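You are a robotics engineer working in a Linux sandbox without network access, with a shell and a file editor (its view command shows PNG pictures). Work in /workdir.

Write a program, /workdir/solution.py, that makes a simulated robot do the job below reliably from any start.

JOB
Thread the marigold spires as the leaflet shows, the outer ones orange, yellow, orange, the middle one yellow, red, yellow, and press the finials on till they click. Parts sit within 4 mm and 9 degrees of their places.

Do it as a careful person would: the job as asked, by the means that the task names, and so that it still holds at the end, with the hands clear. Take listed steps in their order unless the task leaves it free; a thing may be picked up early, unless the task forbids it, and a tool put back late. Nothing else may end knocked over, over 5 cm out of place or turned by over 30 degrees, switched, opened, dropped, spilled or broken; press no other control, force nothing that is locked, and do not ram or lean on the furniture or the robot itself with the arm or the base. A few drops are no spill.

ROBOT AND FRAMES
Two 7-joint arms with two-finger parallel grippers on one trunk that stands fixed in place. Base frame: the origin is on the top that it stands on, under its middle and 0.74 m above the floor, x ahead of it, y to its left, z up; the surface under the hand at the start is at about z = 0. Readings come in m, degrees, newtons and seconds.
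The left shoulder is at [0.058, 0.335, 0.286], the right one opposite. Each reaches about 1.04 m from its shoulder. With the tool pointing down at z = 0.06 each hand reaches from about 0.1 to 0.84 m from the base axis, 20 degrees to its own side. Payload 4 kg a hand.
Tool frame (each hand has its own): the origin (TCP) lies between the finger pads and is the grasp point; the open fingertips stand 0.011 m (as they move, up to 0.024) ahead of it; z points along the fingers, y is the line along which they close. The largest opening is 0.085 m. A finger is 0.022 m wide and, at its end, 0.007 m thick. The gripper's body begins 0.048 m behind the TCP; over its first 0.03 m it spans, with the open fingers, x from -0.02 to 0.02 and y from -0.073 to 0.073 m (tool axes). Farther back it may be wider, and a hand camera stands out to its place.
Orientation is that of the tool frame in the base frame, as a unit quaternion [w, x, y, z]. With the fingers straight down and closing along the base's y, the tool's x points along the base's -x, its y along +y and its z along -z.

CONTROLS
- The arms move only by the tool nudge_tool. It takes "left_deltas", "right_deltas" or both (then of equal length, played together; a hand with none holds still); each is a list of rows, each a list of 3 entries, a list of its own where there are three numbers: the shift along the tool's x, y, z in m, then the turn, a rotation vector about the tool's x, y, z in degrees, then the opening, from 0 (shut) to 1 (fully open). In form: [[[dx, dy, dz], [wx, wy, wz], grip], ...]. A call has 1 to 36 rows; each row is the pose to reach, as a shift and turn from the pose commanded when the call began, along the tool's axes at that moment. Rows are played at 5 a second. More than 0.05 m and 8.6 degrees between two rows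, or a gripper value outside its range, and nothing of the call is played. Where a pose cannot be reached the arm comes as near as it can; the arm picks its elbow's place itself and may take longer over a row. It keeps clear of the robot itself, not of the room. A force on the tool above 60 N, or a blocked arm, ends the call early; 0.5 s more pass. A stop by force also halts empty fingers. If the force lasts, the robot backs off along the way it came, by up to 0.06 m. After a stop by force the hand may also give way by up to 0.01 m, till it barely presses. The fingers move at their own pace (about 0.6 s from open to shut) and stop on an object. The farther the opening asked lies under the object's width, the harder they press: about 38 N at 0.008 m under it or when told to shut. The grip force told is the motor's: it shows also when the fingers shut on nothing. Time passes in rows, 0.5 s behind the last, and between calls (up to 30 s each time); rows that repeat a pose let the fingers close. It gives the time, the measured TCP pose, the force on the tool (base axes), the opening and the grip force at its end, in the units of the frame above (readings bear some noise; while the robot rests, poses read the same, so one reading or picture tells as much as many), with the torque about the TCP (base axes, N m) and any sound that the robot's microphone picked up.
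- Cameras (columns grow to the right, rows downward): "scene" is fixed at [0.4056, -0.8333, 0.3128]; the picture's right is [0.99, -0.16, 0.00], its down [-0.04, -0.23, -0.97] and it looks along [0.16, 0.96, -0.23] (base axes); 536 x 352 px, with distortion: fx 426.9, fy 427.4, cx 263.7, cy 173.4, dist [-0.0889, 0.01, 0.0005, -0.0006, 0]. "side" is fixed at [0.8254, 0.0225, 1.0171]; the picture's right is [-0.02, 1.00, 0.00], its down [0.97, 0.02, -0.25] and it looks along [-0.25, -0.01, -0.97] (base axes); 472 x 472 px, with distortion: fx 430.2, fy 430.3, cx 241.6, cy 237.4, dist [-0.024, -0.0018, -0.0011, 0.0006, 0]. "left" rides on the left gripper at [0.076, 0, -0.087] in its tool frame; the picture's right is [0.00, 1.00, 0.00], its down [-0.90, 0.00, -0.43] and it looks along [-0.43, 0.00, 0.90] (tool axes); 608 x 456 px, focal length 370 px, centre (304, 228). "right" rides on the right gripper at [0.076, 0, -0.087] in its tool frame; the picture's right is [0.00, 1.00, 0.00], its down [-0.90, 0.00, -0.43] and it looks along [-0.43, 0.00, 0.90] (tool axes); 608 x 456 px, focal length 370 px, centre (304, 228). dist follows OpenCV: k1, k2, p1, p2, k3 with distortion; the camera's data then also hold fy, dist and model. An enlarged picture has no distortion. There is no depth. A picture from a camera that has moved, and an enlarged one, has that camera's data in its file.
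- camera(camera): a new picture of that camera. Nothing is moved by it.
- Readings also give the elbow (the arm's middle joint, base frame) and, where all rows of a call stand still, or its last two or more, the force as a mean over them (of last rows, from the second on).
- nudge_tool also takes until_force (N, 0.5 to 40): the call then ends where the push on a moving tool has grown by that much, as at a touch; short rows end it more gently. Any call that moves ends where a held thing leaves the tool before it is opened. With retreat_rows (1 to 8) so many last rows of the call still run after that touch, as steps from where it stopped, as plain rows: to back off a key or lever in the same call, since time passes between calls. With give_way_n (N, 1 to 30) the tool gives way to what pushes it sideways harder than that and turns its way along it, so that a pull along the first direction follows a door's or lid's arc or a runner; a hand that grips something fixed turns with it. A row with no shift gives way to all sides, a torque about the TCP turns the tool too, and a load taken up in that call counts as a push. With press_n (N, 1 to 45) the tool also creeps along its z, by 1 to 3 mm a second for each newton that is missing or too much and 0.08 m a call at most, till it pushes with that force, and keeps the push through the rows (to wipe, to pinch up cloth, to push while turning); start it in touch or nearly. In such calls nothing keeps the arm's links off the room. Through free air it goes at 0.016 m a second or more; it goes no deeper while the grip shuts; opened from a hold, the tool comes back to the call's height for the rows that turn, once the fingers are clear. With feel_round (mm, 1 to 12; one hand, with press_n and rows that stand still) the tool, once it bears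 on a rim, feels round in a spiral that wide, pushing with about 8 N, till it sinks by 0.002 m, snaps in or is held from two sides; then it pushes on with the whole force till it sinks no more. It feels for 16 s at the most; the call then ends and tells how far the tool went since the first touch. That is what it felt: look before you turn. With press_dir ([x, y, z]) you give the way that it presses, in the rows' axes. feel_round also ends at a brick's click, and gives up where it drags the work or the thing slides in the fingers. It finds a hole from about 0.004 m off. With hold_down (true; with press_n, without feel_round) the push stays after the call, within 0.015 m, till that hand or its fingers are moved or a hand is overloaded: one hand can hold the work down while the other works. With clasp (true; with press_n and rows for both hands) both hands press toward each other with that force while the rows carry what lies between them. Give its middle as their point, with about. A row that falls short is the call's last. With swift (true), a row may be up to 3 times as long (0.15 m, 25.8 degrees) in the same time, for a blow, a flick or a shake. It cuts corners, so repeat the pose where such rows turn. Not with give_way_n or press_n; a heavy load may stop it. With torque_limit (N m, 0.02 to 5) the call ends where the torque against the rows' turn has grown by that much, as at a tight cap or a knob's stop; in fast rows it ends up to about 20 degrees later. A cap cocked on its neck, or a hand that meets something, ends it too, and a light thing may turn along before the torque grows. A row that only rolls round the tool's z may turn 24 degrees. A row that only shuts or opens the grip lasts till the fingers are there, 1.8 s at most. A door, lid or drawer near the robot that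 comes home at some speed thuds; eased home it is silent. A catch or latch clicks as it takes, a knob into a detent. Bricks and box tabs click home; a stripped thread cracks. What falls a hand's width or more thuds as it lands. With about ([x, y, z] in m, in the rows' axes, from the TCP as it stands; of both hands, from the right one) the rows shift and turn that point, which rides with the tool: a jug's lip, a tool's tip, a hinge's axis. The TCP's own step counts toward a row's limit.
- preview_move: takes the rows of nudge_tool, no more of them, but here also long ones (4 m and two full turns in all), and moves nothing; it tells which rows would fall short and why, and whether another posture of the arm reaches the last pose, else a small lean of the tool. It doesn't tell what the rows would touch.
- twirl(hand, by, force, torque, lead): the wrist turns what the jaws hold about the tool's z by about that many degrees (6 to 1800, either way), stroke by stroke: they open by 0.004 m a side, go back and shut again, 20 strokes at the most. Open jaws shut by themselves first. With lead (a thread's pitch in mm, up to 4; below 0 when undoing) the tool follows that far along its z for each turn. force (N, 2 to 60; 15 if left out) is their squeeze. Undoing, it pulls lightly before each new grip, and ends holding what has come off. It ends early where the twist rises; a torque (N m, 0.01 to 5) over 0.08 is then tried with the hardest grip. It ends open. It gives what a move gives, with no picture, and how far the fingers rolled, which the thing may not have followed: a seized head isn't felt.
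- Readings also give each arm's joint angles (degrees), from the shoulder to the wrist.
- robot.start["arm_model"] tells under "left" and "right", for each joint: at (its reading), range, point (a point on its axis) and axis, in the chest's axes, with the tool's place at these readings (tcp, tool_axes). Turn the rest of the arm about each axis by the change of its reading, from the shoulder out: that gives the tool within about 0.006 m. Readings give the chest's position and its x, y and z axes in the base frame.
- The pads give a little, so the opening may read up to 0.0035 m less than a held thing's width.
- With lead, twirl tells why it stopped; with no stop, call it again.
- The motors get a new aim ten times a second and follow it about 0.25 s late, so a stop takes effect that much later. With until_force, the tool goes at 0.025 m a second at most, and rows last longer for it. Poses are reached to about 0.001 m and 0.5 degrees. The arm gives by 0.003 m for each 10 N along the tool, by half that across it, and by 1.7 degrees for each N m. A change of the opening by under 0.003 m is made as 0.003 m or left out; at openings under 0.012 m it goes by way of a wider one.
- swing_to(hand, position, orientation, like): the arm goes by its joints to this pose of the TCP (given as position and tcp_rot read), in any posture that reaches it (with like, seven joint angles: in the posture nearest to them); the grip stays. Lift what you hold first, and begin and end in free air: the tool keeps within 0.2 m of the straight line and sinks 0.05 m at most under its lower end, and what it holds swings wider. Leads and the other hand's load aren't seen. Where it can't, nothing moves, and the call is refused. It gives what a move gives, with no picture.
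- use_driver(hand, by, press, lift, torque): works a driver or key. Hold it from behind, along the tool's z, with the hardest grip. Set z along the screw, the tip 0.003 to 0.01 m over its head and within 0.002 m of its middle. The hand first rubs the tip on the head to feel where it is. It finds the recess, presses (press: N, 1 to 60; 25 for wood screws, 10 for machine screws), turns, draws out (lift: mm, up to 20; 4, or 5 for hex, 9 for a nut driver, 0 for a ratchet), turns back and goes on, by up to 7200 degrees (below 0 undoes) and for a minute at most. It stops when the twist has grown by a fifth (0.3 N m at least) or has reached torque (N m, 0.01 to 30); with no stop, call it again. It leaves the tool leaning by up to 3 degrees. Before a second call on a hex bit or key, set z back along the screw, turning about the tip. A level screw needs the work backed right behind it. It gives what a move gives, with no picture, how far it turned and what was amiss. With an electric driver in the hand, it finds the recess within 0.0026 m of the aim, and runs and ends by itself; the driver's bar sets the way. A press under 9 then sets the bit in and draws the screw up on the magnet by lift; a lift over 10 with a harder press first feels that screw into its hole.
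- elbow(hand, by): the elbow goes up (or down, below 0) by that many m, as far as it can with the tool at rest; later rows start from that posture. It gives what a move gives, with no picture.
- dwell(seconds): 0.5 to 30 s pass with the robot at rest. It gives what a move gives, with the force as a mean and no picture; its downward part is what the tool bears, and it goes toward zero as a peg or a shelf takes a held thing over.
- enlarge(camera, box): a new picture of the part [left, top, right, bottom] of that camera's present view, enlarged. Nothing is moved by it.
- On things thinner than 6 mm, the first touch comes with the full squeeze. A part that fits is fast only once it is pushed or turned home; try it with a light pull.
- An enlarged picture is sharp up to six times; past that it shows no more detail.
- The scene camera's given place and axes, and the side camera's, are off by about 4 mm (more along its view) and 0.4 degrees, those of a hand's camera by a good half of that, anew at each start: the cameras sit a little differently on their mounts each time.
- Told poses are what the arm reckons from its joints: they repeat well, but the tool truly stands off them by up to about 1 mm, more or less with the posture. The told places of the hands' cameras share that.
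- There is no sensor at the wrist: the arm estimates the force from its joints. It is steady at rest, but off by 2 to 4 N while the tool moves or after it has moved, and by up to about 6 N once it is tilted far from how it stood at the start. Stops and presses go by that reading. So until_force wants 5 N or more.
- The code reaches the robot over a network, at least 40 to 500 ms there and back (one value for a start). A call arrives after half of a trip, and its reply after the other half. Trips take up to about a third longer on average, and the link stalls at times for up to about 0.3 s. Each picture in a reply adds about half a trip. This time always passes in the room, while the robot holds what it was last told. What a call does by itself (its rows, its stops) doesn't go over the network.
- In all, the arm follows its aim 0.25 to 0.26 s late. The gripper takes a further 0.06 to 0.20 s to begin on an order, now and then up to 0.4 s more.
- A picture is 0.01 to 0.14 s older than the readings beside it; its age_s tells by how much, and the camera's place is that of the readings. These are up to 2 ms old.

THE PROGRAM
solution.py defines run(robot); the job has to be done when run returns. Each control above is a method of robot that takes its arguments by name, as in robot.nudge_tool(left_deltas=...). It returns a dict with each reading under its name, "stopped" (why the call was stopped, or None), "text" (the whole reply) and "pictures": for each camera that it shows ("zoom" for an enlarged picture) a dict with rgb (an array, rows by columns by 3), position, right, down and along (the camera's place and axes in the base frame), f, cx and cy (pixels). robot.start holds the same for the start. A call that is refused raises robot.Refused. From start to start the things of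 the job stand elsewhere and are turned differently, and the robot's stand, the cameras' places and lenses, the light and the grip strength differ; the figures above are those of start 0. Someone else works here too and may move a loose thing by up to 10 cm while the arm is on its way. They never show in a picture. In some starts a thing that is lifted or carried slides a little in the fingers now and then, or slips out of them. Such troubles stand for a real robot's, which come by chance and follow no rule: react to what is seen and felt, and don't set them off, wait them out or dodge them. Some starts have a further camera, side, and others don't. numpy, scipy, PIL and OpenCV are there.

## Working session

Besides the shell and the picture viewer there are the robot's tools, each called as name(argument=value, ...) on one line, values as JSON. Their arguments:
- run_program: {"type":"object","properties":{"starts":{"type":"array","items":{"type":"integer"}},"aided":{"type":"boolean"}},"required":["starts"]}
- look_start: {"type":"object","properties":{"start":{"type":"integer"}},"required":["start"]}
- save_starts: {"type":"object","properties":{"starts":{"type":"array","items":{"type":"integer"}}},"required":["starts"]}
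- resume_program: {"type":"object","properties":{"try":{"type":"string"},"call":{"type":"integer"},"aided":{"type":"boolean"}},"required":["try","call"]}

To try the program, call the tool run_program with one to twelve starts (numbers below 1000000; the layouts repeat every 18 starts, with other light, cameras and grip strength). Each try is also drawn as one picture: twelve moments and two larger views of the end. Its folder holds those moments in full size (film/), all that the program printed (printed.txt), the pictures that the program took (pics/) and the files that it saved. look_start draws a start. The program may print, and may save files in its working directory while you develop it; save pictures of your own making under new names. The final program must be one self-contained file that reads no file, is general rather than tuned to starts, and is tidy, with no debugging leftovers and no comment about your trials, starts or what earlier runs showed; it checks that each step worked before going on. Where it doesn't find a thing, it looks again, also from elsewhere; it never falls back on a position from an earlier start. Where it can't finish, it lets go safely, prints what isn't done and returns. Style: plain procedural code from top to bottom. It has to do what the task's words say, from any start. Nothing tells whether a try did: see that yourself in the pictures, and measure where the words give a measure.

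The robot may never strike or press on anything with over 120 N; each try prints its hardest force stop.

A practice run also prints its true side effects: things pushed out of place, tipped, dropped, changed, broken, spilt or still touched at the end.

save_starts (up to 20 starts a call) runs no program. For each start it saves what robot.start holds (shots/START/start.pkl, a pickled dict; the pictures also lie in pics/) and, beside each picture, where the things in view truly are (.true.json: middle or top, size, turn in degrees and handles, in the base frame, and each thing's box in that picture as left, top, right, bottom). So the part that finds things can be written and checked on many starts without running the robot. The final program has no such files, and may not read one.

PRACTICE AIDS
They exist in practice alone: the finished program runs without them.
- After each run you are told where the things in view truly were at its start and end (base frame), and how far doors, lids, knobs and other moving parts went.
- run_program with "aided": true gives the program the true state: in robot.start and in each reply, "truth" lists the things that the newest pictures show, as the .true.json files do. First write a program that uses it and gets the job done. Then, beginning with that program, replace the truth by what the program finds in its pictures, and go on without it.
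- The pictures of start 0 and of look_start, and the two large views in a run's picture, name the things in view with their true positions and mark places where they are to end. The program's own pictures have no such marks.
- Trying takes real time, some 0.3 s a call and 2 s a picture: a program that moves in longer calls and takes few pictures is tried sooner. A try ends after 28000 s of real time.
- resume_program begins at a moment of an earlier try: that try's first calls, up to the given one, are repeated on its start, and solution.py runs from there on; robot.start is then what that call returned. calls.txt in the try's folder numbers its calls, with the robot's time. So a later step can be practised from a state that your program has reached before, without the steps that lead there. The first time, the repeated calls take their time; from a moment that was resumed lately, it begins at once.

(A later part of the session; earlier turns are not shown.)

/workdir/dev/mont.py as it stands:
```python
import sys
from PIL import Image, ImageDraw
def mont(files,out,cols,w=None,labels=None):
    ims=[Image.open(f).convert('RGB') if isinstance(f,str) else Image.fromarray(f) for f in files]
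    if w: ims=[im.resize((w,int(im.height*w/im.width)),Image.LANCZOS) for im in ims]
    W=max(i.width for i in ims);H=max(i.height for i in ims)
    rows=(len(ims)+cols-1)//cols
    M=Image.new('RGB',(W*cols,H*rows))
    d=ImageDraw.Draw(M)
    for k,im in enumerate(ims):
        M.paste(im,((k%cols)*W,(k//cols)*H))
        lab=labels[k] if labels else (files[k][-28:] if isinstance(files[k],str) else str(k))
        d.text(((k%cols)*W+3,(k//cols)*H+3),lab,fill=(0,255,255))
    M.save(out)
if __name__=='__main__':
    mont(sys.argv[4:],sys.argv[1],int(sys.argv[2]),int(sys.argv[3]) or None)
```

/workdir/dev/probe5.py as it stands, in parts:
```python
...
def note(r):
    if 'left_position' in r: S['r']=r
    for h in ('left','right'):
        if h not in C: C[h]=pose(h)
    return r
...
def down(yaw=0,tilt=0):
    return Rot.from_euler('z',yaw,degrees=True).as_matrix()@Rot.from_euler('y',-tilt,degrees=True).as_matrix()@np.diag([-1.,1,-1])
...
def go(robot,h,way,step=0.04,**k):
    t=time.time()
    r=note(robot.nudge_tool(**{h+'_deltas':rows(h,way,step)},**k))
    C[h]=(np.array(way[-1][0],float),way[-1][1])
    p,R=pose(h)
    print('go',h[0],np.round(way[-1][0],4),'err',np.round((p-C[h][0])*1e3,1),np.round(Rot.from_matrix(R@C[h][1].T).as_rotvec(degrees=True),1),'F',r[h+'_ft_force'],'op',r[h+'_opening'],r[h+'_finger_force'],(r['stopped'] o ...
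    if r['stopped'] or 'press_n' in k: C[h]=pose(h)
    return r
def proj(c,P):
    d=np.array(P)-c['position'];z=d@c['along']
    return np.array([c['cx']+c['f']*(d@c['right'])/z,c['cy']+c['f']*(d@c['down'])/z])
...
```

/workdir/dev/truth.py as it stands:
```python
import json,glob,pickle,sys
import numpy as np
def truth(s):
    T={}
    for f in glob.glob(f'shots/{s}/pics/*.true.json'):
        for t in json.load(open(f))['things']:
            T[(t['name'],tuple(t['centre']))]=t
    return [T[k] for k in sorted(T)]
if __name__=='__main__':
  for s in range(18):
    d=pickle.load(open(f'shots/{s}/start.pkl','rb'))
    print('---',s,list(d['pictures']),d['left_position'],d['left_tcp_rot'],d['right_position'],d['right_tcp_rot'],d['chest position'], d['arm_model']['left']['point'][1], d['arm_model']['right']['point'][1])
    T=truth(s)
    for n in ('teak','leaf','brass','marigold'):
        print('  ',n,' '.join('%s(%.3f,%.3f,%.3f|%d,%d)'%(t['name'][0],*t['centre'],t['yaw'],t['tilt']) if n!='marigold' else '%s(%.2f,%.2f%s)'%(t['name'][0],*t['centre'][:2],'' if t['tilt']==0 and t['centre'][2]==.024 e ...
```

```bash
cd /workdir; sed -n '8,13p;28,200p' runs/006_start0/printed.txt | grep -v "^left_\|^chest" | cut -c1-160 ; python3 dev/mont.py dev/m1.png 3 0 $(ls runs/006_start0/pics/*.png | tail -3)
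```

```text
go l [0.626 0.224 0.08 ] err [-0.1 -0.6  0.7] [ 0.  -0.1  0. ] F [-0.4, 0.1, -0.8] op 0.0644 0.1  
[0.626 0.224 0.   ]
go l [0.626 0.224 0.034] err [-0.5  0.1  0.1] [ 0.  -0.1  0. ] F [-0.3, -1.5, -2.9] op 0.0644 0.0  
go l [0.626 0.224 0.034] err [0.2 0.1 0. ] [0. 0. 0.] F [-1.0, -0.2, -3.0] op 0.0435 22.4  
go l [0.4868 0.0482 0.22  ] err [0.3 0.  0.1] [ 0.1 -0.1  0. ] F [1.5, -1.1, -1.2] op 0.0435 22.3  
go l [0.4868 0.0482 0.18  ] err [-0.1  0.3  0.2] [ 0.  -0.1  0. ] F [-0.5, -1.6, -2.4] op 0.0435 21.7  
go l [0.4868 0.0482 0.22  ] err [-0.3  0.5  0.1] [ 0.1 -0.1  0.1] F [-1.4, -1.4, -2.5] op 0.0449 25.4  
go l [0.4868 0.0482 0.18  ] err [ 0.1 -0.3  0.1] [0.  0.1 0. ] F [0.5, -1.7, -1.6] op 0.0449 25.8  
go l [0.4868 0.0482 0.135 ] err [ 0.2 -0.1 -0.1] [0. 0. 0.] F [-0.7, 0.1, -2.5] op 0.0449 26.0  
go l [0.4868 0.0482 0.22  ] err [ 0.3 -0.1  0.6] [-0.1  0.   0. ] F [-0.3, -1.6, -1.2] op 0.0597 0.1  
go l [0.45 0.35 0.35] err [-0.5  0.2  0.1] [-0.1 -0.1  0. ] F [-0.2, -2.0, -2.1] op 0.0683 0.1  
[[-0.6916548   0.20791169 -0.6916548 ]
 [ 0.14701577  0.9781476   0.14701577]
 [ 0.70710678  0.         -0.70710678]] [ 0.45687143 -0.15703545  0.03403661]
go r [ 0.4915 -0.1644  0.0694] err [-0.2  0.3  0.7] [-0.2 -0.1  0.1] F [-1.8, -1.0, 0.9] op 0.0388 0.0  
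go r [ 0.4569 -0.157   0.034 ] err [ 0.2 -0.1  0.6] [-0.2  0.1  0.2] F [-0.6, -1.1, 1.2] op 0.0388 0.1  
go r [ 0.4569 -0.157   0.034 ] err [ 0.4 -0.1  0.8] [-0.2  0.1  0.2] F [-0.6, -1.5, 1.6] op 0.0207 38.2  
go r [ 0.4569 -0.157   0.134 ] err [0.  0.6 0.4] [-0.1  0.   0. ] F [-1.1, -0.5, -1.6] op 0.0207 38.2  
go r [0.4696 0.0461 0.1951] err [ 0.2 -0.2  0.7] [0.1 0.  0.2] F [1.8, 0.2, -1.5] op 0.0207 37.5  
go r [0.4696 0.0461 0.1791] err [-0.4  0.4  0.9] [0.  0.  0.3] F [2.6, 0.2, -0.5] op 0.0207 38.1  
go r [0.4696 0.0461 0.1551] err [ 0.   0.6 11.4] [0.1 0.  0.2] F [2.0, 1.2, 1.1] op 0.0207 37.5 stopped in row 10 (right hand): the force on the tool changed by
go r [0.4696 0.0467 0.1645] err [0.  0.2 1.8] [ 0.2 -0.1 -0.3] F [1.4, 0.5, 4.2] op 0.0207 37.5  
['stopped', 'text', 'time', 'truth', 'pictures'] 850
go r [0.4696 0.0467 0.1625] err [0.  0.3 3.6] [ 0.2 -0.2 -0.4] F [0.5, -0.6, 7.5] op 0.0207 37.8  
['stopped', 'text', 'time', 'truth', 'pictures'] 853
go r [0.4696 0.0467 0.1605] err [-0.3  0.1  4.8] [ 0.2 -0.3 -0.4] F [0.3, -1.0, 8.8] op 0.0207 37.1  
['stopped', 'text', 'time', 'truth', 'pictures'] 854
go r [0.4696 0.0467 0.1585] err [-0.3  0.1  6.6] [ 0.3 -0.6 -0.3] F [-0.5, -1.4, 12.4] op 0.0207 37.8  
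['stopped', 'text', 'time', 'truth', 'pictures'] 855
go r [0.4696 0.0467 0.1565] err [-0.2  0.1  8.6] [ 0.4 -0.7 -0.4] F [-1.2, -1.8, 14.1] op 0.0207 38.1  
['stopped', 'text', 'time', 'truth', 'pictures'] 856
go r [0.4696 0.0467 0.1545] err [ 1.2 -0.7  9.7] [ 0.5 -0.8 -0.5] F [-0.5, -2.6, 16.7] op 0.0207 38.3  ['heard: snap']
['stopped', 'text', 'time', 'heard', 'truth', 'pictures'] 869
go r [0.4696 0.0467 0.1525] err [ 1.3 -0.7 11.6] [ 0.6 -1.1 -0.6] F [-1.2, -2.6, 19.9] op 0.0207 38.1  
['stopped', 'text', 'time', 'truth', 'pictures'] 855
go r [0.4696 0.0467 0.1505] err [ 1.3 -0.7 13.5] [ 0.8 -1.3 -0.7] F [-2.5, -3.1, 23.2] op 0.0207 37.7  
['stopped', 'text', 'time', 'truth', 'pictures'] 863
go r [0.4696 0.0467 0.1485] err [ 1.3 -0.7 15.5] [ 0.7 -1.5 -0.8] F [-1.2, -3.1, 24.3] op 0.0207 37.7  
['stopped', 'text', 'time', 'truth', 'pictures'] 859
go r [0.4696 0.0467 0.1465] err [ 1.4 -0.6 17.4] [ 0.8 -1.7 -0.8] F [-2.4, -3.9, 27.5] op 0.0207 38.0  
['stopped', 'text', 'time', 'truth', 'pictures'] 864
go r [0.4696 0.0467 0.1445] err [ 1.4 -0.6 16.2] [ 0.7 -1.6 -0.7] F [-2.1, -4.0, 27.5] op 0.0204 37.3  
['stopped', 'text', 'time', 'truth', 'pictures'] 865
go r [0.4696 0.0467 0.1425] err [ 1.4 -0.6 18.2] [ 0.8 -1.6 -0.7] F [-2.8, -4.6, 30.5] op 0.0204 36.7  
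['stopped', 'text', 'time', 'truth', 'pictures'] 864
go r [0.4696 0.0467 0.1405] err [ 1.4 -0.6 20.2] [ 0.8 -1.7 -0.8] F [-3.6, -5.2, 33.9] op 0.0204 36.6  
['stopped', 'text', 'time', 'truth', 'pictures'] 862
go r [0.4696 0.0467 0.1385] err [ 1.4 -0.6 22.1] [ 0.9 -1.7 -0.7] F [-4.4, -5.8, 37.5] op 0.0204 36.8  
['stopped', 'text', 'time', 'truth', 'pictures'] 863
go r [0.4696 0.0467 0.1365] err [ 1.4 -0.5 24. ] [ 0.9 -1.8 -0.9] F [-5.3, -6.4, 40.8] op 0.0204 36.0  
['stopped', 'text', 'time', 'truth', 'pictures'] 868
go r [0.4696 0.0467 0.1345] err [ 1.4 -0.5 25.9] [ 1.  -1.9 -1. ] F [-6.1, -7.1, 44.4] op 0.0204 36.8  
['stopped', 'text', 'time', 'truth', 'pictures'] 868
go r [0.4696 0.0467 0.1325] err [ 1.4 -0.5 27.8] [ 1.1 -1.9 -0.9] F [-6.9, -7.8, 47.7] op 0.0204 36.7  
['stopped', 'text', 'time', 'truth', 'pictures'] 866
time: 109.0
right_position: [0.471, 0.0462, 0.1603]
right_tcp_rot: [0.422, -0.045, 0.905, 0.029]
right_ft_force: [-6.9, -7.8, 47.7]
right_mean force: [-7.06, -7.88, 47.58]
right_ft_torque: [-0.31, 0.22, -0.32]
right_opening: 0.0204
right_finger_force: 36.7
right_joint angles: [62.2, 34.4, -1.3, 116.5, 95.4, 40.6, 38.3]
right_elbow: [0.1752, -0.122, 0.6329]
right joints allow a turn about the tool's z of: [210.0, -140.0]
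go r [0.4696 0.0467 0.1315] err [ 1.4 -0.5 28.7] [ 1.1 -2.1 -0.9] F [-7.6, -8.2, 49.6] op 0.0204 36.7  
go r [0.471  0.0462 0.1602] err [ 0.  -0.2  0.5] [ 0.3  0.  -0.3] F [2.9, 0.8, 0.9] op 0.0204 36.3  
go r [0.471  0.0462 0.1622] err [ 0.  -0.2 -1.4] [ 0.3  0.1 -0.3] F [2.9, 1.0, -2.3] op 0.0204 36.4  
go r [0.4341 0.0417 0.1937] err [-0.7 -0.5 -0.3] [-0.1  0.1 -0.3] F [2.3, 1.0, -0.6] op 0.0428 0.0  
go r [0.4682 0.0804 0.1985] err [-0.2 -0.3 -1. ] [ 0.  -0.1 -0.4] F [-1.1, 1.2, -0.4] op 0.0852 0.0  
go r [0.4546 0.0668 0.1985] err [-0.6 -0.2 -0.1] [-0.2 -0.1 -0. ] F [1.4, 2.6, -1.3] op 0.0852 0.1  
go r [0.4546 0.0296 0.1985] err [-0.7 -1.3 -1.3] [-0.2  0.2  0. ] F [2.5, 0.3, -1.0] op 0.0852 0.0  
```

View /workdir/dev/m1.png

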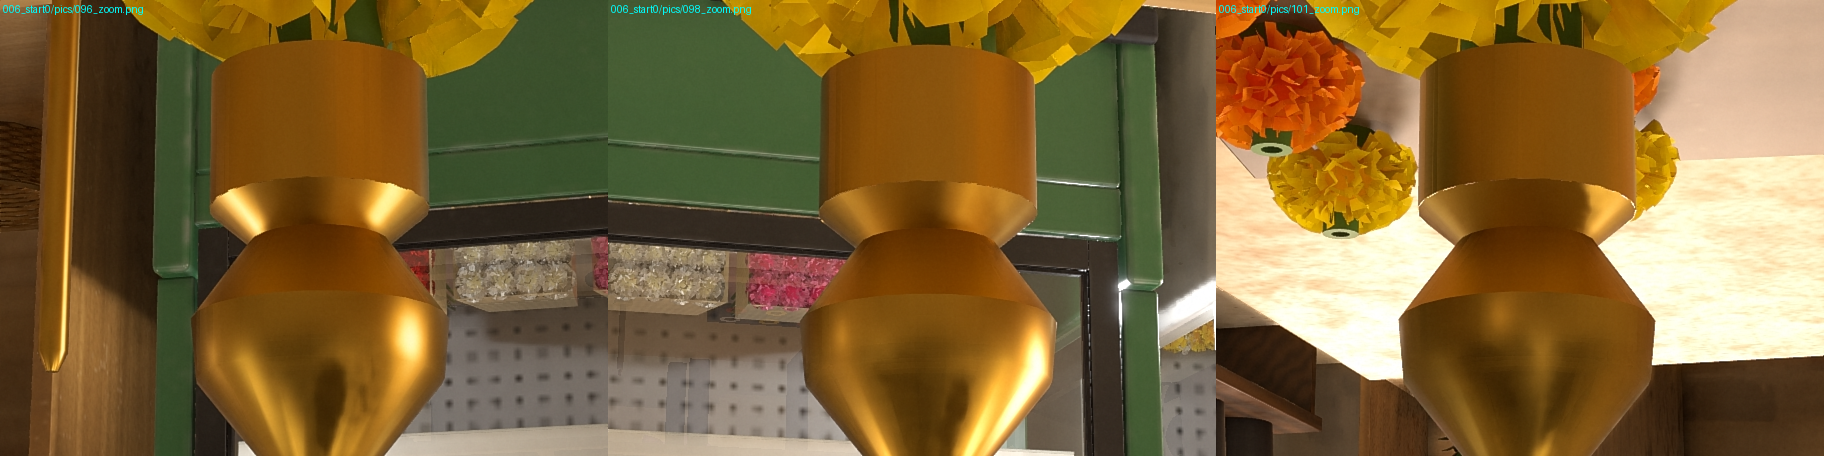

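```bash
cd /workdir
cat dev/probelib.py > solution.py; cat >> solution.py <<'E'
def run(robot):
    import io,contextlib
    note(robot.start)
    out=[]
    with contextlib.redirect_stdout(io.StringIO()) as f:
      for h,s in (('left',1),('right',-1)):
        go(robot,h,[(C[h][0]*[1,1,0]+[0,0,.38],down(),1),([.42,.42*s,.40],down(),1)])
      for h,s in (('left',1),('right',-1)):
        views=[([.52,.36*s,.40],0),([.52,.12*s,.40],0),([.46,.12*s,.38],-20),([.43,.12*s,.36],-40),([.43,.36*s,.36],-40),([.46,.36*s,.38],-20)]
        for p,t in views:
            go(robot,h,[(p,down(0,t),1)],step=.048)
            r=robot.camera(camera=h)
            c=r['pictures'][h]
            if (t==-20 and abs(p[1])<.2 and h=='right') or (t==0 and abs(p[1])>.2 and h=='left'):
                n=0
                for th in r['truth']:
                    if 'plinth' in th['name']: continue
                    u,v=proj(c,th['centre'])
                    if 'marigold' in th['name']:
                        n+=1
                        if n>3 or h=='right': continue
                    if 50<u<558 and 38<v<418: robot.enlarge(camera=h,box=[int(u)-50,int(v)-38,int(u)+51,int(v)+38])
        go(robot,h,[([.42,.42*s,.40],down(),1)])
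    open('log.txt','w').write(f.getvalue())
E
```

```text
(no output)
```

run_program(starts=[1,3,8,11,14,15,17,2], aided=true)

```text
start 1: the program ran to its end; ended at 38 s after 35 calls; force stops 0; side effects: none; picture: runs/007_start1/film.png
truly, at the start (base frame, m): teak plinth middle [0.437, -0.096, 0.075], turned 70.0 degrees; leaf ring middle [0.354, -0.444, 0.015], turned -156.0 degrees; leaf ring middle [0.368, -0.284, 0.016], turned -80.0 degrees; leaf ring middle [0.578, -0.282, 0.016], turned -166.0 degrees; orange silk marigold middle [0.564, 0.121, 0.024], turned -176.0 degrees; yellow silk marigold middle [0.552, 0.28, 0.024], turned -136.0 degrees; orange silk marigold middle [0.558, 0.2, 0.024], turned -96.0 degrees; yellow silk marigold middle [0.472, 0.274, 0.024], turned -56.0 degrees; red silk marigold middle [0.379, 0.285, 0.024], turned -75.0 degrees; yellow silk marigold middle [0.405, 0.108, 0.024], turned 24.0 degrees; orange silk marigold middle [0.485, 0.114, 0.024], turned 64.0 degrees; yellow silk marigold middle [0.399, 0.188, 0.024], turned 104.0 degrees; orange silk marigold middle [0.478, 0.194, 0.024], turned 144.0 degrees; brass finial middle [0.611, -0.49, 0.012], turned 17.0 degrees; brass finial middle [0.642, -0.416, 0.01], turned 163.0 degrees; brass finial middle [0.612, -0.345, 0.011], turned -21.0 degrees
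truly, at the end (base frame, m): teak plinth middle [0.437, -0.096, 0.075], turned 70.0 degrees; leaf ring middle [0.354, -0.444, 0.015], turned -156.0 degrees; leaf ring middle [0.368, -0.284, 0.016], turned -80.0 degrees; leaf ring middle [0.578, -0.282, 0.016], turned -166.0 degrees; orange silk marigold middle [0.564, 0.121, 0.024], turned -176.0 degrees; yellow silk marigold middle [0.552, 0.28, 0.024], turned -136.0 degrees; orange silk marigold middle [0.558, 0.2, 0.024], turned -96.0 degrees; yellow silk marigold middle [0.472, 0.274, 0.024], turned -56.0 degrees; red silk marigold middle [0.379, 0.285, 0.024], turned -75.0 degrees; yellow silk marigold middle [0.405, 0.108, 0.024], turned 24.0 degrees; orange silk marigold middle [0.485, 0.114, 0.024], turned 64.0 degrees; yellow silk marigold middle [0.399, 0.188, 0.024], turned 104.0 degrees; orange silk marigold middle [0.478, 0.194, 0.024], turned 144.0 degrees; brass finial middle [0.611, -0.49, 0.012], turned 17.0 degrees; brass finial middle [0.642, -0.416, 0.01], turned 163.0 degrees; brass finial middle [0.612, -0.345, 0.011], turned -21.0 degrees

start 3: the program ran to its end; ended at 34 s after 36 calls; force stops 0; side effects: none; picture: runs/007_start3/film.png
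truly, at the start (base frame, m): teak plinth middle [0.547, 0.11, 0.075], turned 163.0 degrees; leaf ring middle [0.209, -0.092, 0.016], turned 50.0 degrees; leaf ring middle [0.389, -0.243, 0.016], turned 124.0 degrees; leaf ring middle [0.319, 0.028, 0.014], turned 160.0 degrees; orange silk marigold middle [0.718, 0.163, 0.024], turned 125.0 degrees; yellow silk marigold middle [0.848, 0.255, 0.024], turned 165.0 degrees; orange silk marigold middle [0.783, 0.209, 0.024], turned -155.0 degrees; yellow silk marigold middle [0.802, 0.321, 0.024], turned -115.0 degrees; red silk marigold middle [0.754, 0.425, 0.024], turned 152.0 degrees; yellow silk marigold middle [0.626, 0.294, 0.024], turned -35.0 degrees; orange silk marigold middle [0.672, 0.229, 0.024], turned 5.0 degrees; yellow silk marigold middle [0.691, 0.34, 0.024], turned 45.0 degrees; orange silk marigold middle [0.737, 0.275, 0.024], turned 85.0 degrees; brass finial middle [0.237, -0.153, 0.018], turned 123.0 degrees; brass finial middle [0.352, -0.168, 0.018], turned -75.0 degrees; brass finial middle [0.436, -0.187, 0.018], turned -159.0 degrees
truly, at the end (base frame, m): teak plinth middle [0.547, 0.11, 0.075], turned 163.0 degrees; leaf ring middle [0.209, -0.092, 0.016], turned 50.0 degrees; leaf ring middle [0.389, -0.243, 0.016], turned 124.0 degrees; leaf ring middle [0.319, 0.028, 0.014], turned 160.0 degrees; orange silk marigold middle [0.718, 0.163, 0.024], turned 125.0 degrees; yellow silk marigold middle [0.848, 0.255, 0.024], turned 165.0 degrees; orange silk marigold middle [0.783, 0.209, 0.024], turned -155.0 degrees; yellow silk marigold middle [0.802, 0.321, 0.024], turned -115.0 degrees; red silk marigold middle [0.754, 0.425, 0.024], turned 152.0 degrees; yellow silk marigold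 middle [0.626, 0.294, 0.024], turned -35.0 degrees; orange silk marigold middle [0.672, 0.229, 0.024], turned 5.0 degrees; yellow silk marigold middle [0.691, 0.34, 0.024], turned 45.0 degrees; orange silk marigold middle [0.737, 0.275, 0.024], turned 85.0 degrees; brass finial middle [0.237, -0.153, 0.018], turned 123.0 degrees; brass finial middle [0.352, -0.168, 0.018], turned -75.0 degrees; brass finial middle [0.436, -0.187, 0.018], turned -159.0 degrees

start 8: the program ran to its end; ended at 35 s after 37 calls; force stops 0; side effects: none; picture: runs/007_start8/film.png
truly, at the start (base frame, m): teak plinth middle [0.499, 0.009, 0.075], turned 83.0 degrees; leaf ring middle [0.718, -0.256, 0.015], turned 65.0 degrees; leaf ring middle [0.464, -0.308, 0.013], turned 92.0 degrees; leaf ring middle [0.543, -0.268, 0.016], turned 10.0 degrees; orange silk marigold middle [0.664, 0.229, 0.024], turned -171.0 degrees; yellow silk marigold middle [0.64, 0.387, 0.024], turned -131.0 degrees; orange silk marigold middle [0.652, 0.308, 0.024], turned -91.0 degrees; yellow silk marigold middle [0.561, 0.375, 0.024], turned -51.0 degrees; red silk marigold middle [0.459, 0.371, 0.024], turned -10.0 degrees; yellow silk marigold middle [0.506, 0.204, 0.024], turned 29.0 degrees; orange silk marigold middle [0.585, 0.217, 0.024], turned 69.0 degrees; yellow silk marigold middle [0.494, 0.284, 0.024], turned 109.0 degrees; orange silk marigold middle [0.573, 0.296, 0.024], turned 149.0 degrees; brass finial middle [0.641, -0.404, 0.018], turned 12.0 degrees; brass finial middle [0.654, -0.352, 0.018], turned 135.0 degrees; brass finial middle [0.702, -0.134, 0.01], turned -109.0 degrees
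truly, at the end (base frame, m): teak plinth middle [0.499, 0.009, 0.075], turned 83.0 degrees; leaf ring middle [0.718, -0.256, 0.015], turned 65.0 degrees; leaf ring middle [0.464, -0.308, 0.013], turned 92.0 degrees; leaf ring middle [0.543, -0.268, 0.016], turned 10.0 degrees; orange silk marigold middle [0.664, 0.229, 0.024], turned -171.0 degrees; yellow silk marigold middle [0.64, 0.387, 0.024], turned -131.0 degrees; orange silk marigold middle [0.652, 0.308, 0.024], turned -91.0 degrees; yellow silk marigold middle [0.561, 0.375, 0.024], turned -51.0 degrees; red silk marigold middle [0.459, 0.371, 0.024], turned -10.0 degrees; yellow silk marigold middle [0.506, 0.204, 0.024], turned 29.0 degrees; orange silk marigold middle [0.585, 0.217, 0.024], turned 69.0 degrees; yellow silk marigold middle [0.494, 0.284, 0.024], turned 109.0 degrees; orange silk marigold middle [0.573, 0.296, 0.024], turned 149.0 degrees; brass finial middle [0.641, -0.404, 0.018], turned 12.0 degrees; brass finial middle [0.654, -0.352, 0.018], turned 135.0 degrees; brass finial middle [0.702, -0.134, 0.01], turned -109.0 degrees

start 11: the program ran to its end; ended at 38 s after 37 calls; force stops 0; side effects: none; picture: runs/007_start11/film.png
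truly, at the start (base frame, m): teak plinth middle [0.535, 0.005, 0.075], turned 100.0 degrees; leaf ring middle [0.265, -0.123, 0.016], turned 47.0 degrees; leaf ring middle [0.418, -0.29, 0.016], turned 84.0 degrees; leaf ring middle [0.342, -0.031, 0.015], turned 1.0 degrees; orange silk marigold middle [0.703, 0.113, 0.024], turned 123.0 degrees; yellow silk marigold middle [0.837, 0.175, 0.024], turned -63.0 degrees; orange silk marigold middle [0.769, 0.157, 0.024], turned -157.0 degrees; yellow silk marigold middle [0.792, 0.268, 0.024], turned -117.0 degrees; red silk marigold middle [0.752, 0.354, 0.024], turned 31.0 degrees; yellow silk marigold middle [0.614, 0.247, 0.024], turned -37.0 degrees; orange silk marigold middle [0.658, 0.18, 0.024], turned 3.0 degrees; yellow silk marigold middle [0.681, 0.291, 0.024], turned 43.0 degrees; orange silk marigold middle [0.725, 0.224, 0.024], turned 83.0 degrees; brass finial middle [0.362, -0.242, 0.018], turned -166.0 degrees; brass finial middle [0.383, -0.202, 0.018], turned -123.0 degrees; brass finial middle [0.517, -0.252, 0.01], turned -49.0 degrees
truly, at the end (base frame, m): teak plinth middle [0.535, 0.005, 0.075], turned 100.0 degrees; leaf ring middle [0.265, -0.123, 0.016], turned 47.0 degrees; leaf ring middle [0.418, -0.29, 0.016], turned 84.0 degrees; leaf ring middle [0.342, -0.031, 0.015], turned 1.0 degrees; orange silk marigold middle [0.703, 0.113, 0.024], turned 123.0 degrees; yellow silk marigold middle [0.837, 0.175, 0.024], turned -63.0 degrees; orange silk marigold middle [0.769, 0.157, 0.024], turned -157.0 degrees; yellow silk marigold middle [0.792, 0.268, 0.024], turned -117.0 degrees; red silk marigold middle [0.752, 0.354, 0.024], turned 31.0 degrees; yellow silk marigold middle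 [0.614, 0.247, 0.024], turned -37.0 degrees; orange silk marigold middle [0.658, 0.18, 0.024], turned 3.0 degrees; yellow silk marigold middle [0.681, 0.291, 0.024], turned 43.0 degrees; orange silk marigold middle [0.725, 0.224, 0.024], turned 83.0 degrees; brass finial middle [0.362, -0.242, 0.018], turned -166.0 degrees; brass finial middle [0.383, -0.202, 0.018], turned -123.0 degrees; brass finial middle [0.517, -0.252, 0.01], turned -49.0 degrees

start 14: the program ran to its end; ended at 32 s after 34 calls; force stops 0; side effects: none; picture: runs/007_start14/film.png
truly, at the start (base frame, m): teak plinth middle [0.544, 0.149, 0.075], turned 112.0 degrees; leaf ring middle [0.95, 0.149, 0.016], turned -12.0 degrees; leaf ring middle [0.898, 0.248, 0.016], turned 137.0 degrees; leaf ring middle [0.735, 0.233, 0.016], turned 59.0 degrees; orange silk marigold middle [0.354, 0.283, 0.024], turned -97.0 degrees; yellow silk marigold middle [0.195, 0.302, 0.024], turned -57.0 degrees; orange silk marigold middle [0.274, 0.293, 0.024], turned -17.0 degrees; yellow silk marigold middle [0.185, 0.223, 0.024], turned 23.0 degrees; red silk marigold middle [0.155, 0.147, 0.024], turned -2.0 degrees; yellow silk marigold middle [0.334, 0.124, 0.024], turned 103.0 degrees; orange silk marigold middle [0.344, 0.204, 0.024], turned 143.0 degrees; yellow silk marigold middle [0.255, 0.134, 0.024], turned -177.0 degrees; orange silk marigold middle [0.265, 0.213, 0.024], turned -137.0 degrees; brass finial middle [0.945, 0.348, 0.019], turned 39.0 degrees; brass finial middle [0.826, 0.39, 0.01], turned -68.0 degrees; brass finial middle [0.767, 0.405, 0.01], turned -69.0 degrees
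truly, at the end (base frame, m): teak plinth middle [0.544, 0.149, 0.075], turned 112.0 degrees; leaf ring middle [0.95, 0.149, 0.016], turned -12.0 degrees; leaf ring middle [0.898, 0.248, 0.016], turned 137.0 degrees; leaf ring middle [0.735, 0.233, 0.016], turned 59.0 degrees; orange silk marigold middle [0.354, 0.283, 0.024], turned -97.0 degrees; yellow silk marigold middle [0.195, 0.302, 0.024], turned -57.0 degrees; orange silk marigold middle [0.274, 0.293, 0.024], turned -17.0 degrees; yellow silk marigold middle [0.185, 0.223, 0.024], turned 23.0 degrees; red silk marigold middle [0.155, 0.147, 0.024], turned -2.0 degrees; yellow silk marigold middle [0.334, 0.124, 0.024], turned 103.0 degrees; orange silk marigold middle [0.344, 0.204, 0.024], turned 143.0 degrees; yellow silk marigold middle [0.255, 0.134, 0.024], turned -177.0 degrees; orange silk marigold middle [0.265, 0.213, 0.024], turned -137.0 degrees; brass finial middle [0.945, 0.348, 0.019], turned 39.0 degrees; brass finial middle [0.826, 0.39, 0.01], turned -68.0 degrees; brass finial middle [0.767, 0.405, 0.01], turned -69.0 degrees

start 15: the program ran to its end; ended at 38 s after 37 calls; force stops 0; side effects: none; picture: runs/007_start15/film.png
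truly, at the start (base frame, m): teak plinth middle [0.514, 0.012, 0.075], turned -47.0 degrees; leaf ring middle [0.548, -0.355, 0.016], turned -5.0 degrees; leaf ring middle [0.51, -0.266, 0.016], turned -158.0 degrees; leaf ring middle [0.534, -0.187, 0.016], turned -133.0 degrees; orange silk marigold middle [0.649, 0.221, 0.024], turned -175.0 degrees; yellow silk marigold middle [0.636, 0.381, 0.024], turned -135.0 degrees; orange silk marigold middle [0.642, 0.301, 0.024], turned -95.0 degrees; yellow silk marigold middle [0.556, 0.374, 0.024], turned -55.0 degrees; red silk marigold middle [0.472, 0.393, 0.024], turned 176.0 degrees; yellow silk marigold middle [0.489, 0.208, 0.024], turned 25.0 degrees; orange silk marigold middle [0.569, 0.215, 0.024], turned 65.0 degrees; yellow silk marigold middle [0.483, 0.288, 0.024], turned 105.0 degrees; orange silk marigold middle [0.562, 0.294, 0.024], turned 145.0 degrees; brass finial middle [0.641, -0.379, 0.019], turned 90.0 degrees; brass finial middle [0.628, -0.298, 0.019], turned 67.0 degrees; brass finial middle [0.621, -0.176, 0.019], turned 102.0 degrees
truly, at the end (base frame, m): teak plinth middle [0.514, 0.012, 0.075], turned -47.0 degrees; leaf ring middle [0.548, -0.355, 0.016], turned -5.0 degrees; leaf ring middle [0.51, -0.266, 0.016], turned -158.0 degrees; leaf ring middle [0.534, -0.187, 0.016], turned -133.0 degrees; orange silk marigold middle [0.649, 0.221, 0.024], turned -175.0 degrees; yellow silk marigold middle [0.636, 0.381, 0.024], turned -135.0 degrees; orange silk marigold middle [0.642, 0.301, 0.024], turned -95.0 degrees; yellow silk marigold middle [0.556, 0.374, 0.024], turned -55.0 degrees; red silk marigold middle [0.472, 0.393, 0.024], turned 176.0 degrees; yellow silk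 marigold middle [0.489, 0.208, 0.024], turned 25.0 degrees; orange silk marigold middle [0.569, 0.215, 0.024], turned 65.0 degrees; yellow silk marigold middle [0.483, 0.288, 0.024], turned 105.0 degrees; orange silk marigold middle [0.562, 0.294, 0.024], turned 145.0 degrees; brass finial middle [0.641, -0.379, 0.019], turned 90.0 degrees; brass finial middle [0.628, -0.298, 0.019], turned 67.0 degrees; brass finial middle [0.621, -0.176, 0.019], turned 102.0 degrees

start 17: the program ran to its end; ended at 37 s after 37 calls; force stops 0; side effects: none; picture: runs/007_start17/film.png
truly, at the start (base frame, m): teak plinth middle [0.502, 0.09, 0.075], turned 153.0 degrees; leaf ring middle [0.502, -0.215, 0.016], turned -37.0 degrees; leaf ring middle [0.355, -0.236, 0.016], turned 169.0 degrees; leaf ring middle [0.339, -0.052, 0.016], turned 104.0 degrees; orange silk marigold middle [0.751, 0.089, 0.024], turned 141.0 degrees; yellow silk marigold middle [0.877, 0.191, 0.024], turned 145.0 degrees; orange silk marigold middle [0.802, 0.152, 0.024], turned -139.0 degrees; yellow silk marigold middle [0.79, 0.264, 0.024], turned -99.0 degrees; red silk marigold middle [0.713, 0.305, 0.024], turned 143.0 degrees; yellow silk marigold middle [0.627, 0.19, 0.024], turned -19.0 degrees; orange silk marigold middle [0.689, 0.14, 0.024], turned 21.0 degrees; yellow silk marigold middle [0.678, 0.252, 0.024], turned 61.0 degrees; orange silk marigold middle [0.74, 0.202, 0.024], turned 101.0 degrees; brass finial middle [0.258, -0.189, 0.019], turned -132.0 degrees; brass finial middle [0.435, -0.296, 0.01], turned -42.0 degrees; brass finial middle [0.467, -0.171, 0.029], turned 132.0 degrees
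truly, at the end (base frame, m): teak plinth middle [0.502, 0.09, 0.075], turned 153.0 degrees; leaf ring middle [0.502, -0.215, 0.016], turned -37.0 degrees; leaf ring middle [0.355, -0.236, 0.016], turned 169.0 degrees; leaf ring middle [0.339, -0.052, 0.016], turned 104.0 degrees; orange silk marigold middle [0.751, 0.089, 0.024], turned 141.0 degrees; yellow silk marigold middle [0.877, 0.191, 0.024], turned 145.0 degrees; orange silk marigold middle [0.802, 0.152, 0.024], turned -139.0 degrees; yellow silk marigold middle [0.79, 0.264, 0.024], turned -99.0 degrees; red silk marigold middle [0.713, 0.305, 0.024], turned 143.0 degrees; yellow silk marigold middle [0.627, 0.19, 0.024], turned -19.0 degrees; orange silk marigold middle [0.689, 0.14, 0.024], turned 21.0 degrees; yellow silk marigold middle [0.678, 0.252, 0.024], turned 61.0 degrees; orange silk marigold middle [0.74, 0.202, 0.024], turned 101.0 degrees; brass finial middle [0.258, -0.189, 0.019], turned -132.0 degrees; brass finial middle [0.435, -0.296, 0.01], turned -42.0 degrees; brass finial middle [0.467, -0.171, 0.029], turned 132.0 degrees

start 2: the program ran to its end; ended at 39 s after 36 calls; force stops 0; side effects: none; picture: runs/007_start2/film.png
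truly, at the start (base frame, m): teak plinth middle [0.426, 0.006, 0.075], turned 145.0 degrees; leaf ring middle [0.313, -0.132, 0.016], turned 83.0 degrees; leaf ring middle [0.201, -0.115, 0.016], turned -44.0 degrees; leaf ring middle [0.309, -0.349, 0.013], turned 165.0 degrees; orange silk marigold middle [0.667, 0.104, 0.024], turned 127.0 degrees; yellow silk marigold middle [0.795, 0.2, 0.024], turned 167.0 degrees; orange silk marigold middle [0.731, 0.152, 0.024], turned -153.0 degrees; yellow silk marigold middle [0.748, 0.264, 0.024], turned -113.0 degrees; red silk marigold middle [0.704, 0.347, 0.024], turned -12.0 degrees; yellow silk marigold middle [0.572, 0.232, 0.024], turned -33.0 degrees; orange silk marigold middle [0.619, 0.168, 0.024], turned 7.0 degrees; yellow silk marigold middle [0.636, 0.28, 0.024], turned 47.0 degrees; orange silk marigold middle [0.683, 0.216, 0.024], turned 87.0 degrees; brass finial middle [0.272, -0.239, 0.018], turned -135.0 degrees; brass finial middle [0.332, -0.208, 0.019], turned 172.0 degrees; brass finial middle [0.42, -0.096, 0.01], turned -118.0 degrees
truly, at the end (base frame, m): teak plinth middle [0.426, 0.006, 0.075], turned 145.0 degrees; leaf ring middle [0.313, -0.132, 0.016], turned 83.0 degrees; leaf ring middle [0.201, -0.115, 0.016], turned -44.0 degrees; leaf ring middle [0.309, -0.349, 0.013], turned 165.0 degrees; orange silk marigold middle [0.667, 0.104, 0.024], turned 127.0 degrees; yellow silk marigold middle [0.795, 0.2, 0.024], turned 167.0 degrees; orange silk marigold middle [0.731, 0.152, 0.024], turned -153.0 degrees; yellow silk marigold middle [0.748, 0.264, 0.024], turned -113.0 degrees; red silk marigold middle [0.704, 0.347, 0.024], turned -12.0 degrees; yellow silk marigold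 middle [0.572, 0.232, 0.024], turned -33.0 degrees; orange silk marigold middle [0.619, 0.168, 0.024], turned 7.0 degrees; yellow silk marigold middle [0.636, 0.28, 0.024], turned 47.0 degrees; orange silk marigold middle [0.683, 0.216, 0.024], turned 87.0 degrees; brass finial middle [0.272, -0.239, 0.018], turned -135.0 degrees; brass finial middle [0.332, -0.208, 0.019], turned 172.0 degrees; brass finial middle [0.42, -0.096, 0.01], turned -118.0 degrees
```

```bash
cd /workdir; python3 dev/mont.py dev/m1.png 4 400 $(ls runs/007_start15/pics/*_left.png runs/007_start15/pics/*_right.png | grep -v /000) $(ls runs/007_start3/pics/*_left.png | grep -v /000| sed -n '3,4p') $(ls runs/007_start14/pics/*_left.png | grep -v /000| sed -n '1p;5p'); cat runs/007_start*/log.txt | awk '{print}' | grep -v "err \[[ -]*[01]\.[0-9]* *-*[01]\.[0-9]* *-*[01]\." | cut -c1-150 | head
```

```text
go l [0.43 0.12 0.36] err [23.3  0.2 16.3] [ -0.  -16.   -0.1] F [2.2, -0.8, 0.4] op 0.0853 0.1  
go l [0.43 0.36 0.36] err [23.5 -0.7 15.6] [  0. -16.   0.] F [0.3, -0.4, -0.6] op 0.0853 0.0  
go l [0.46 0.36 0.38] err [16.9  0.8 22.7] [  0.2 -15.9  -0. ] F [-0.2, -0.5, 0.1] op 0.0853 0.0  
go l [0.42 0.42 0.4 ] err [12.8  0.5 10.1] [  0.2 -16.   -0.1] F [-0.5, -1.2, -1.0] op 0.0853 0.0  
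go r [ 0.43 -0.12  0.36] err [23.7  0.  16.1] [  0.  -16.    0.1] F [-0.8, 0.4, 0.4] op 0.0853 0.1  
go r [ 0.43 -0.36  0.36] err [24.   0.8 15.9] [ -0.1 -16.1   0. ] F [0.2, 0.7, -0.9] op 0.0853 0.0  
go r [ 0.46 -0.36  0.38] err [16.9  0.3 22.8] [  0.  -15.9   0.1] F [1.4, 1.1, -0.7] op 0.0853 0.0  
go r [ 0.42 -0.42  0.4 ] err [12.9  0.  11. ] [ -0.1 -16.    0. ] F [1.2, -0.4, 0.2] op 0.0853 0.2  
go l [0.43 0.12 0.36] err [23.5  0.7 16.2] [ -0.2 -15.9   0.1] F [-0.7, 1.8, -2.9] op 0.0853 0.1  
go l [0.43 0.36 0.36] err [23.8 -0.4 16. ] [  0.  -15.8   0. ] F [-1.4, 1.7, -1.9] op 0.0853 0.0  
```

View /workdir/dev/m1.png

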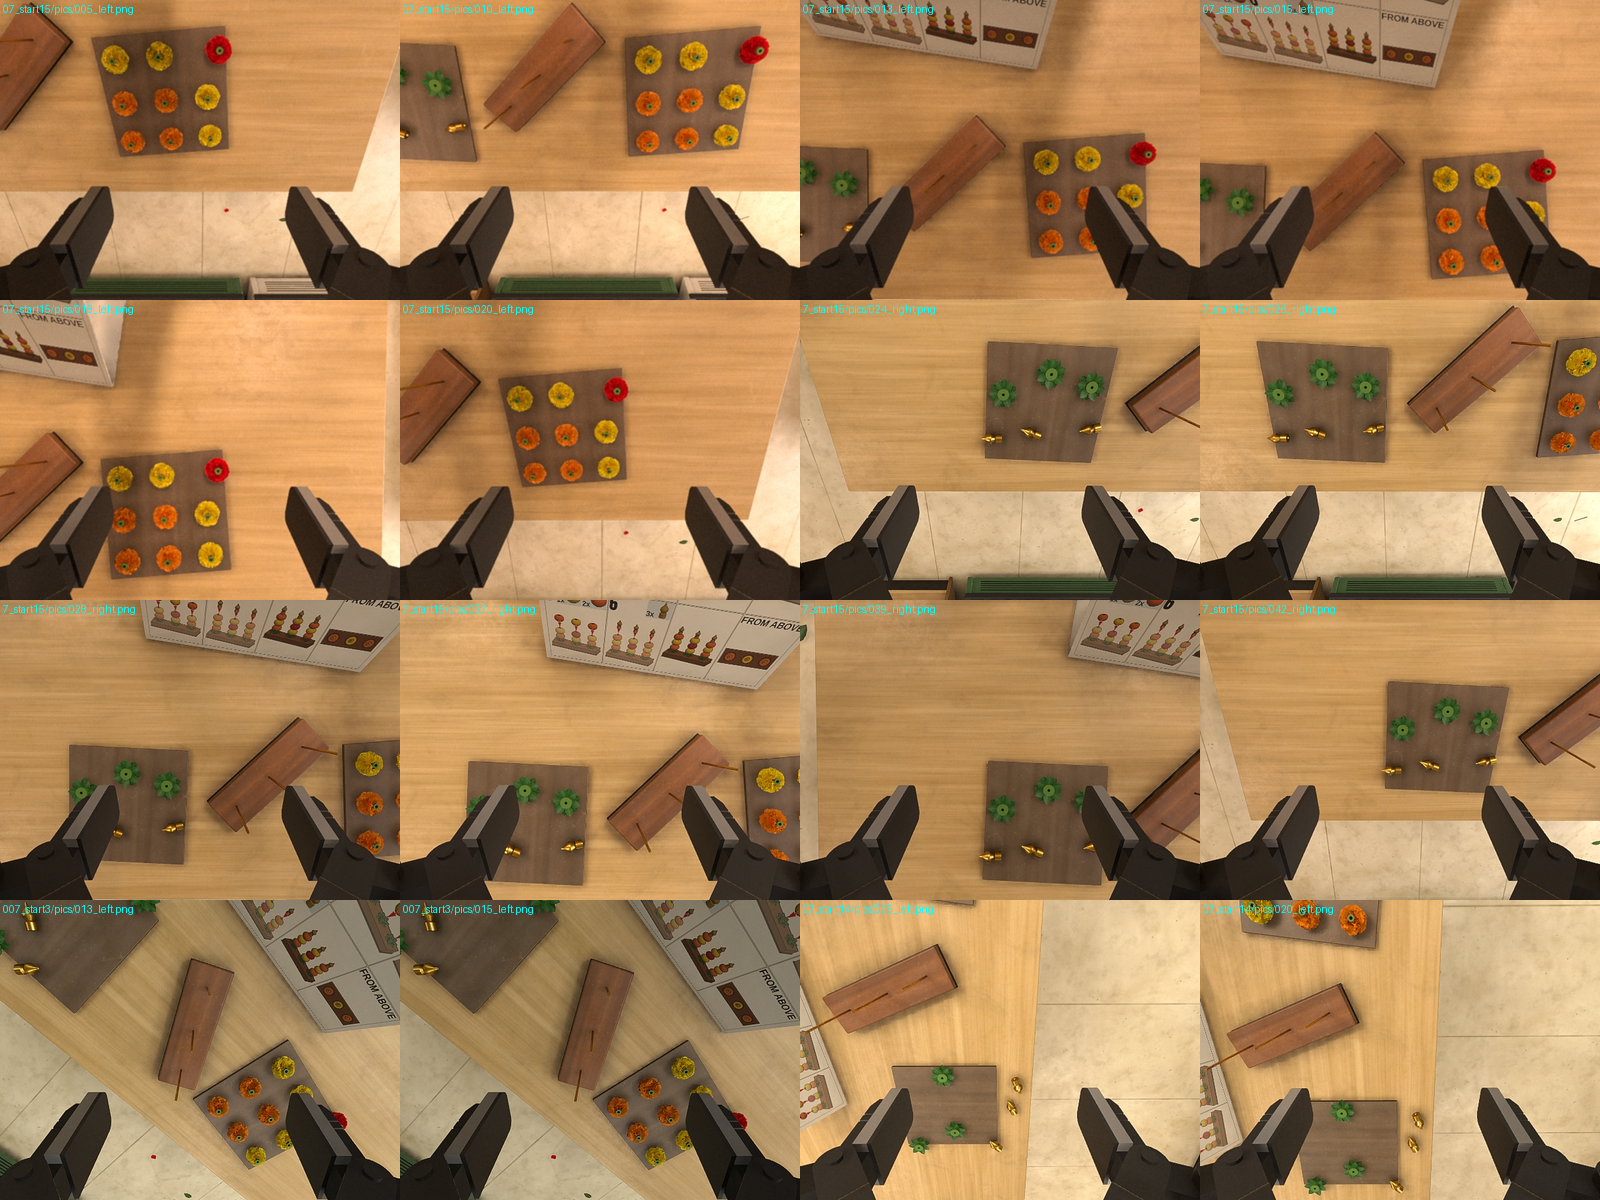

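```bash
cd /workdir; cat > dev/kin.py <<'E'
import pickle,numpy as np
from scipy.spatial.transform import Rotation as Rot
d=pickle.load(open('shots/0/start.pkl','rb'));AM=d['arm_model'];CH=np.array(d['chest position'])
def fk(h,q):
    m=AM[h];R=np.eye(3);t=np.zeros(3);pts=[]
    for a,p,ax,qq in zip(m['at'],m['point'],m['axis'],q):
        p=np.array(p);ax=np.array(ax)/np.linalg.norm(ax);pts.append(R@p+t+CH)
        Q=Rot.from_rotvec(ax*np.radians(qq-a)).as_matrix()
        t=R@(p-Q@p)+t;R=R@Q
    return R@m['tcp']+t+CH,R@np.array(m['tool_axes']).T,np.array(pts)
if __name__=='__main__':
    np.set_printoptions(precision=3,suppress=True)
    for h in('left','right'):
        p,R,P=fk(h,[0,30,0,90,0,60,0]);print(h,p,R.T,P,sep='\n')
        print(np.linalg.norm(P[3]-P[1]),np.linalg.norm(P[5]-P[3]),np.linalg.norm(p-P[5]))
        print(fk(h,[0,30,0,90,0,60,90])[1][:,0], fk(h,[20,30,0,90,0,60,90])[0])
    print(fk('right',[62.2, 34.4, -1.3, 116.5, 95.4, 40.6, 38.3])[:2])
E
python3 dev/kin.py; grep -h "joints allow" runs/003_start0/printed.txt | wc -l; python3 - <<'E'
import pickle,numpy as np
for s in (1,3,9,14,16):
    d=pickle.load(open(f'/workdir/shots/{s}/start.pkl','rb'));print(s,d['left_position'],d['left_joint angles'],d['right_position'],d['right_joint angles'])
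E
```

```text
left
[0.543 0.329 0.184]
[[ 1. -0. -0.]
 [ 0. -1. -0.]
 [-0.  0. -1.]]
[[0.06  0.33  0.158]
 [0.06  0.335 0.286]
 [0.165 0.342 0.468]
 [0.27  0.335 0.65 ]
 [0.451 0.329 0.546]
 [0.543 0.329 0.493]
 [0.543 0.329 0.326]]
0.4208111759058522 0.3144025778268932 0.30950052822787594
[-0. -1. -0.] [0.513 0.164 0.184]
right
[ 0.543 -0.329  0.184]
[[ 1. -0. -0.]
 [-0. -1. -0.]
 [-0.  0. -1.]]
[[ 0.06  -0.33   0.158]
 [ 0.06  -0.335  0.286]
 [ 0.165 -0.342  0.468]
 [ 0.27  -0.335  0.65 ]
 [ 0.451 -0.329  0.546]
 [ 0.543 -0.329  0.493]
 [ 0.543 -0.329  0.326]]
0.42078524371332005 0.3144108044217017 0.30950040224570924
[0. 1. 0.] [ 0.513 -0.164  0.184]
(array([0.471, 0.046, 0.16 ]), array([[-0.639, -0.106,  0.762],
       [-0.058,  0.994,  0.09 ],
       [-0.767,  0.013, -0.642]]))
15
1 [0.4283, 0.1668, 0.3229] [-5.2, 17.0, -39.0, 87.5, 10.8, 79.4, 145.4] [0.4792, -0.2565, 0.3352] [-34.0, 34.4, -78.3, 81.1, 33.6, 90.7, 138.7]
3 [0.2541, 0.6099, 0.3495] [-91.8, 6.4, -40.6, 93.6, 4.2, 81.5, -129.2] [0.4418, -0.1279, 0.3015] [1.1, 22.0, -38.8, 85.5, 13.9, 77.5, 139.1]
9 [0.3814, 0.2581, 0.3369] [123.5, -32.7, 74.5, 99.8, 31.3, 89.8, 128.1] [0.4331, -0.1524, 0.3362] [-3.1, 18.3, -39.6, 83.6, 11.6, 82.4, 143.4]
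14 [0.3989, 0.4266, 0.3519] [17.2, 5.6, 37.6, 93.3, -3.5, 82.3, -159.3] [0.3763, 0.0097, 0.3028] [46.9, 21.8, 0.0, 79.9, 0.0, 78.3, 133.1]
16 [0.5017, 0.2091, 0.2593] [-17.2, 31.8, -52.8, 85.8, 25.7, 75.2, 141.9] [0.4991, -0.3356, 0.2592] [-43.2, 40.2, -75.8, 89.1, 39.3, 81.5, 144.6]
```

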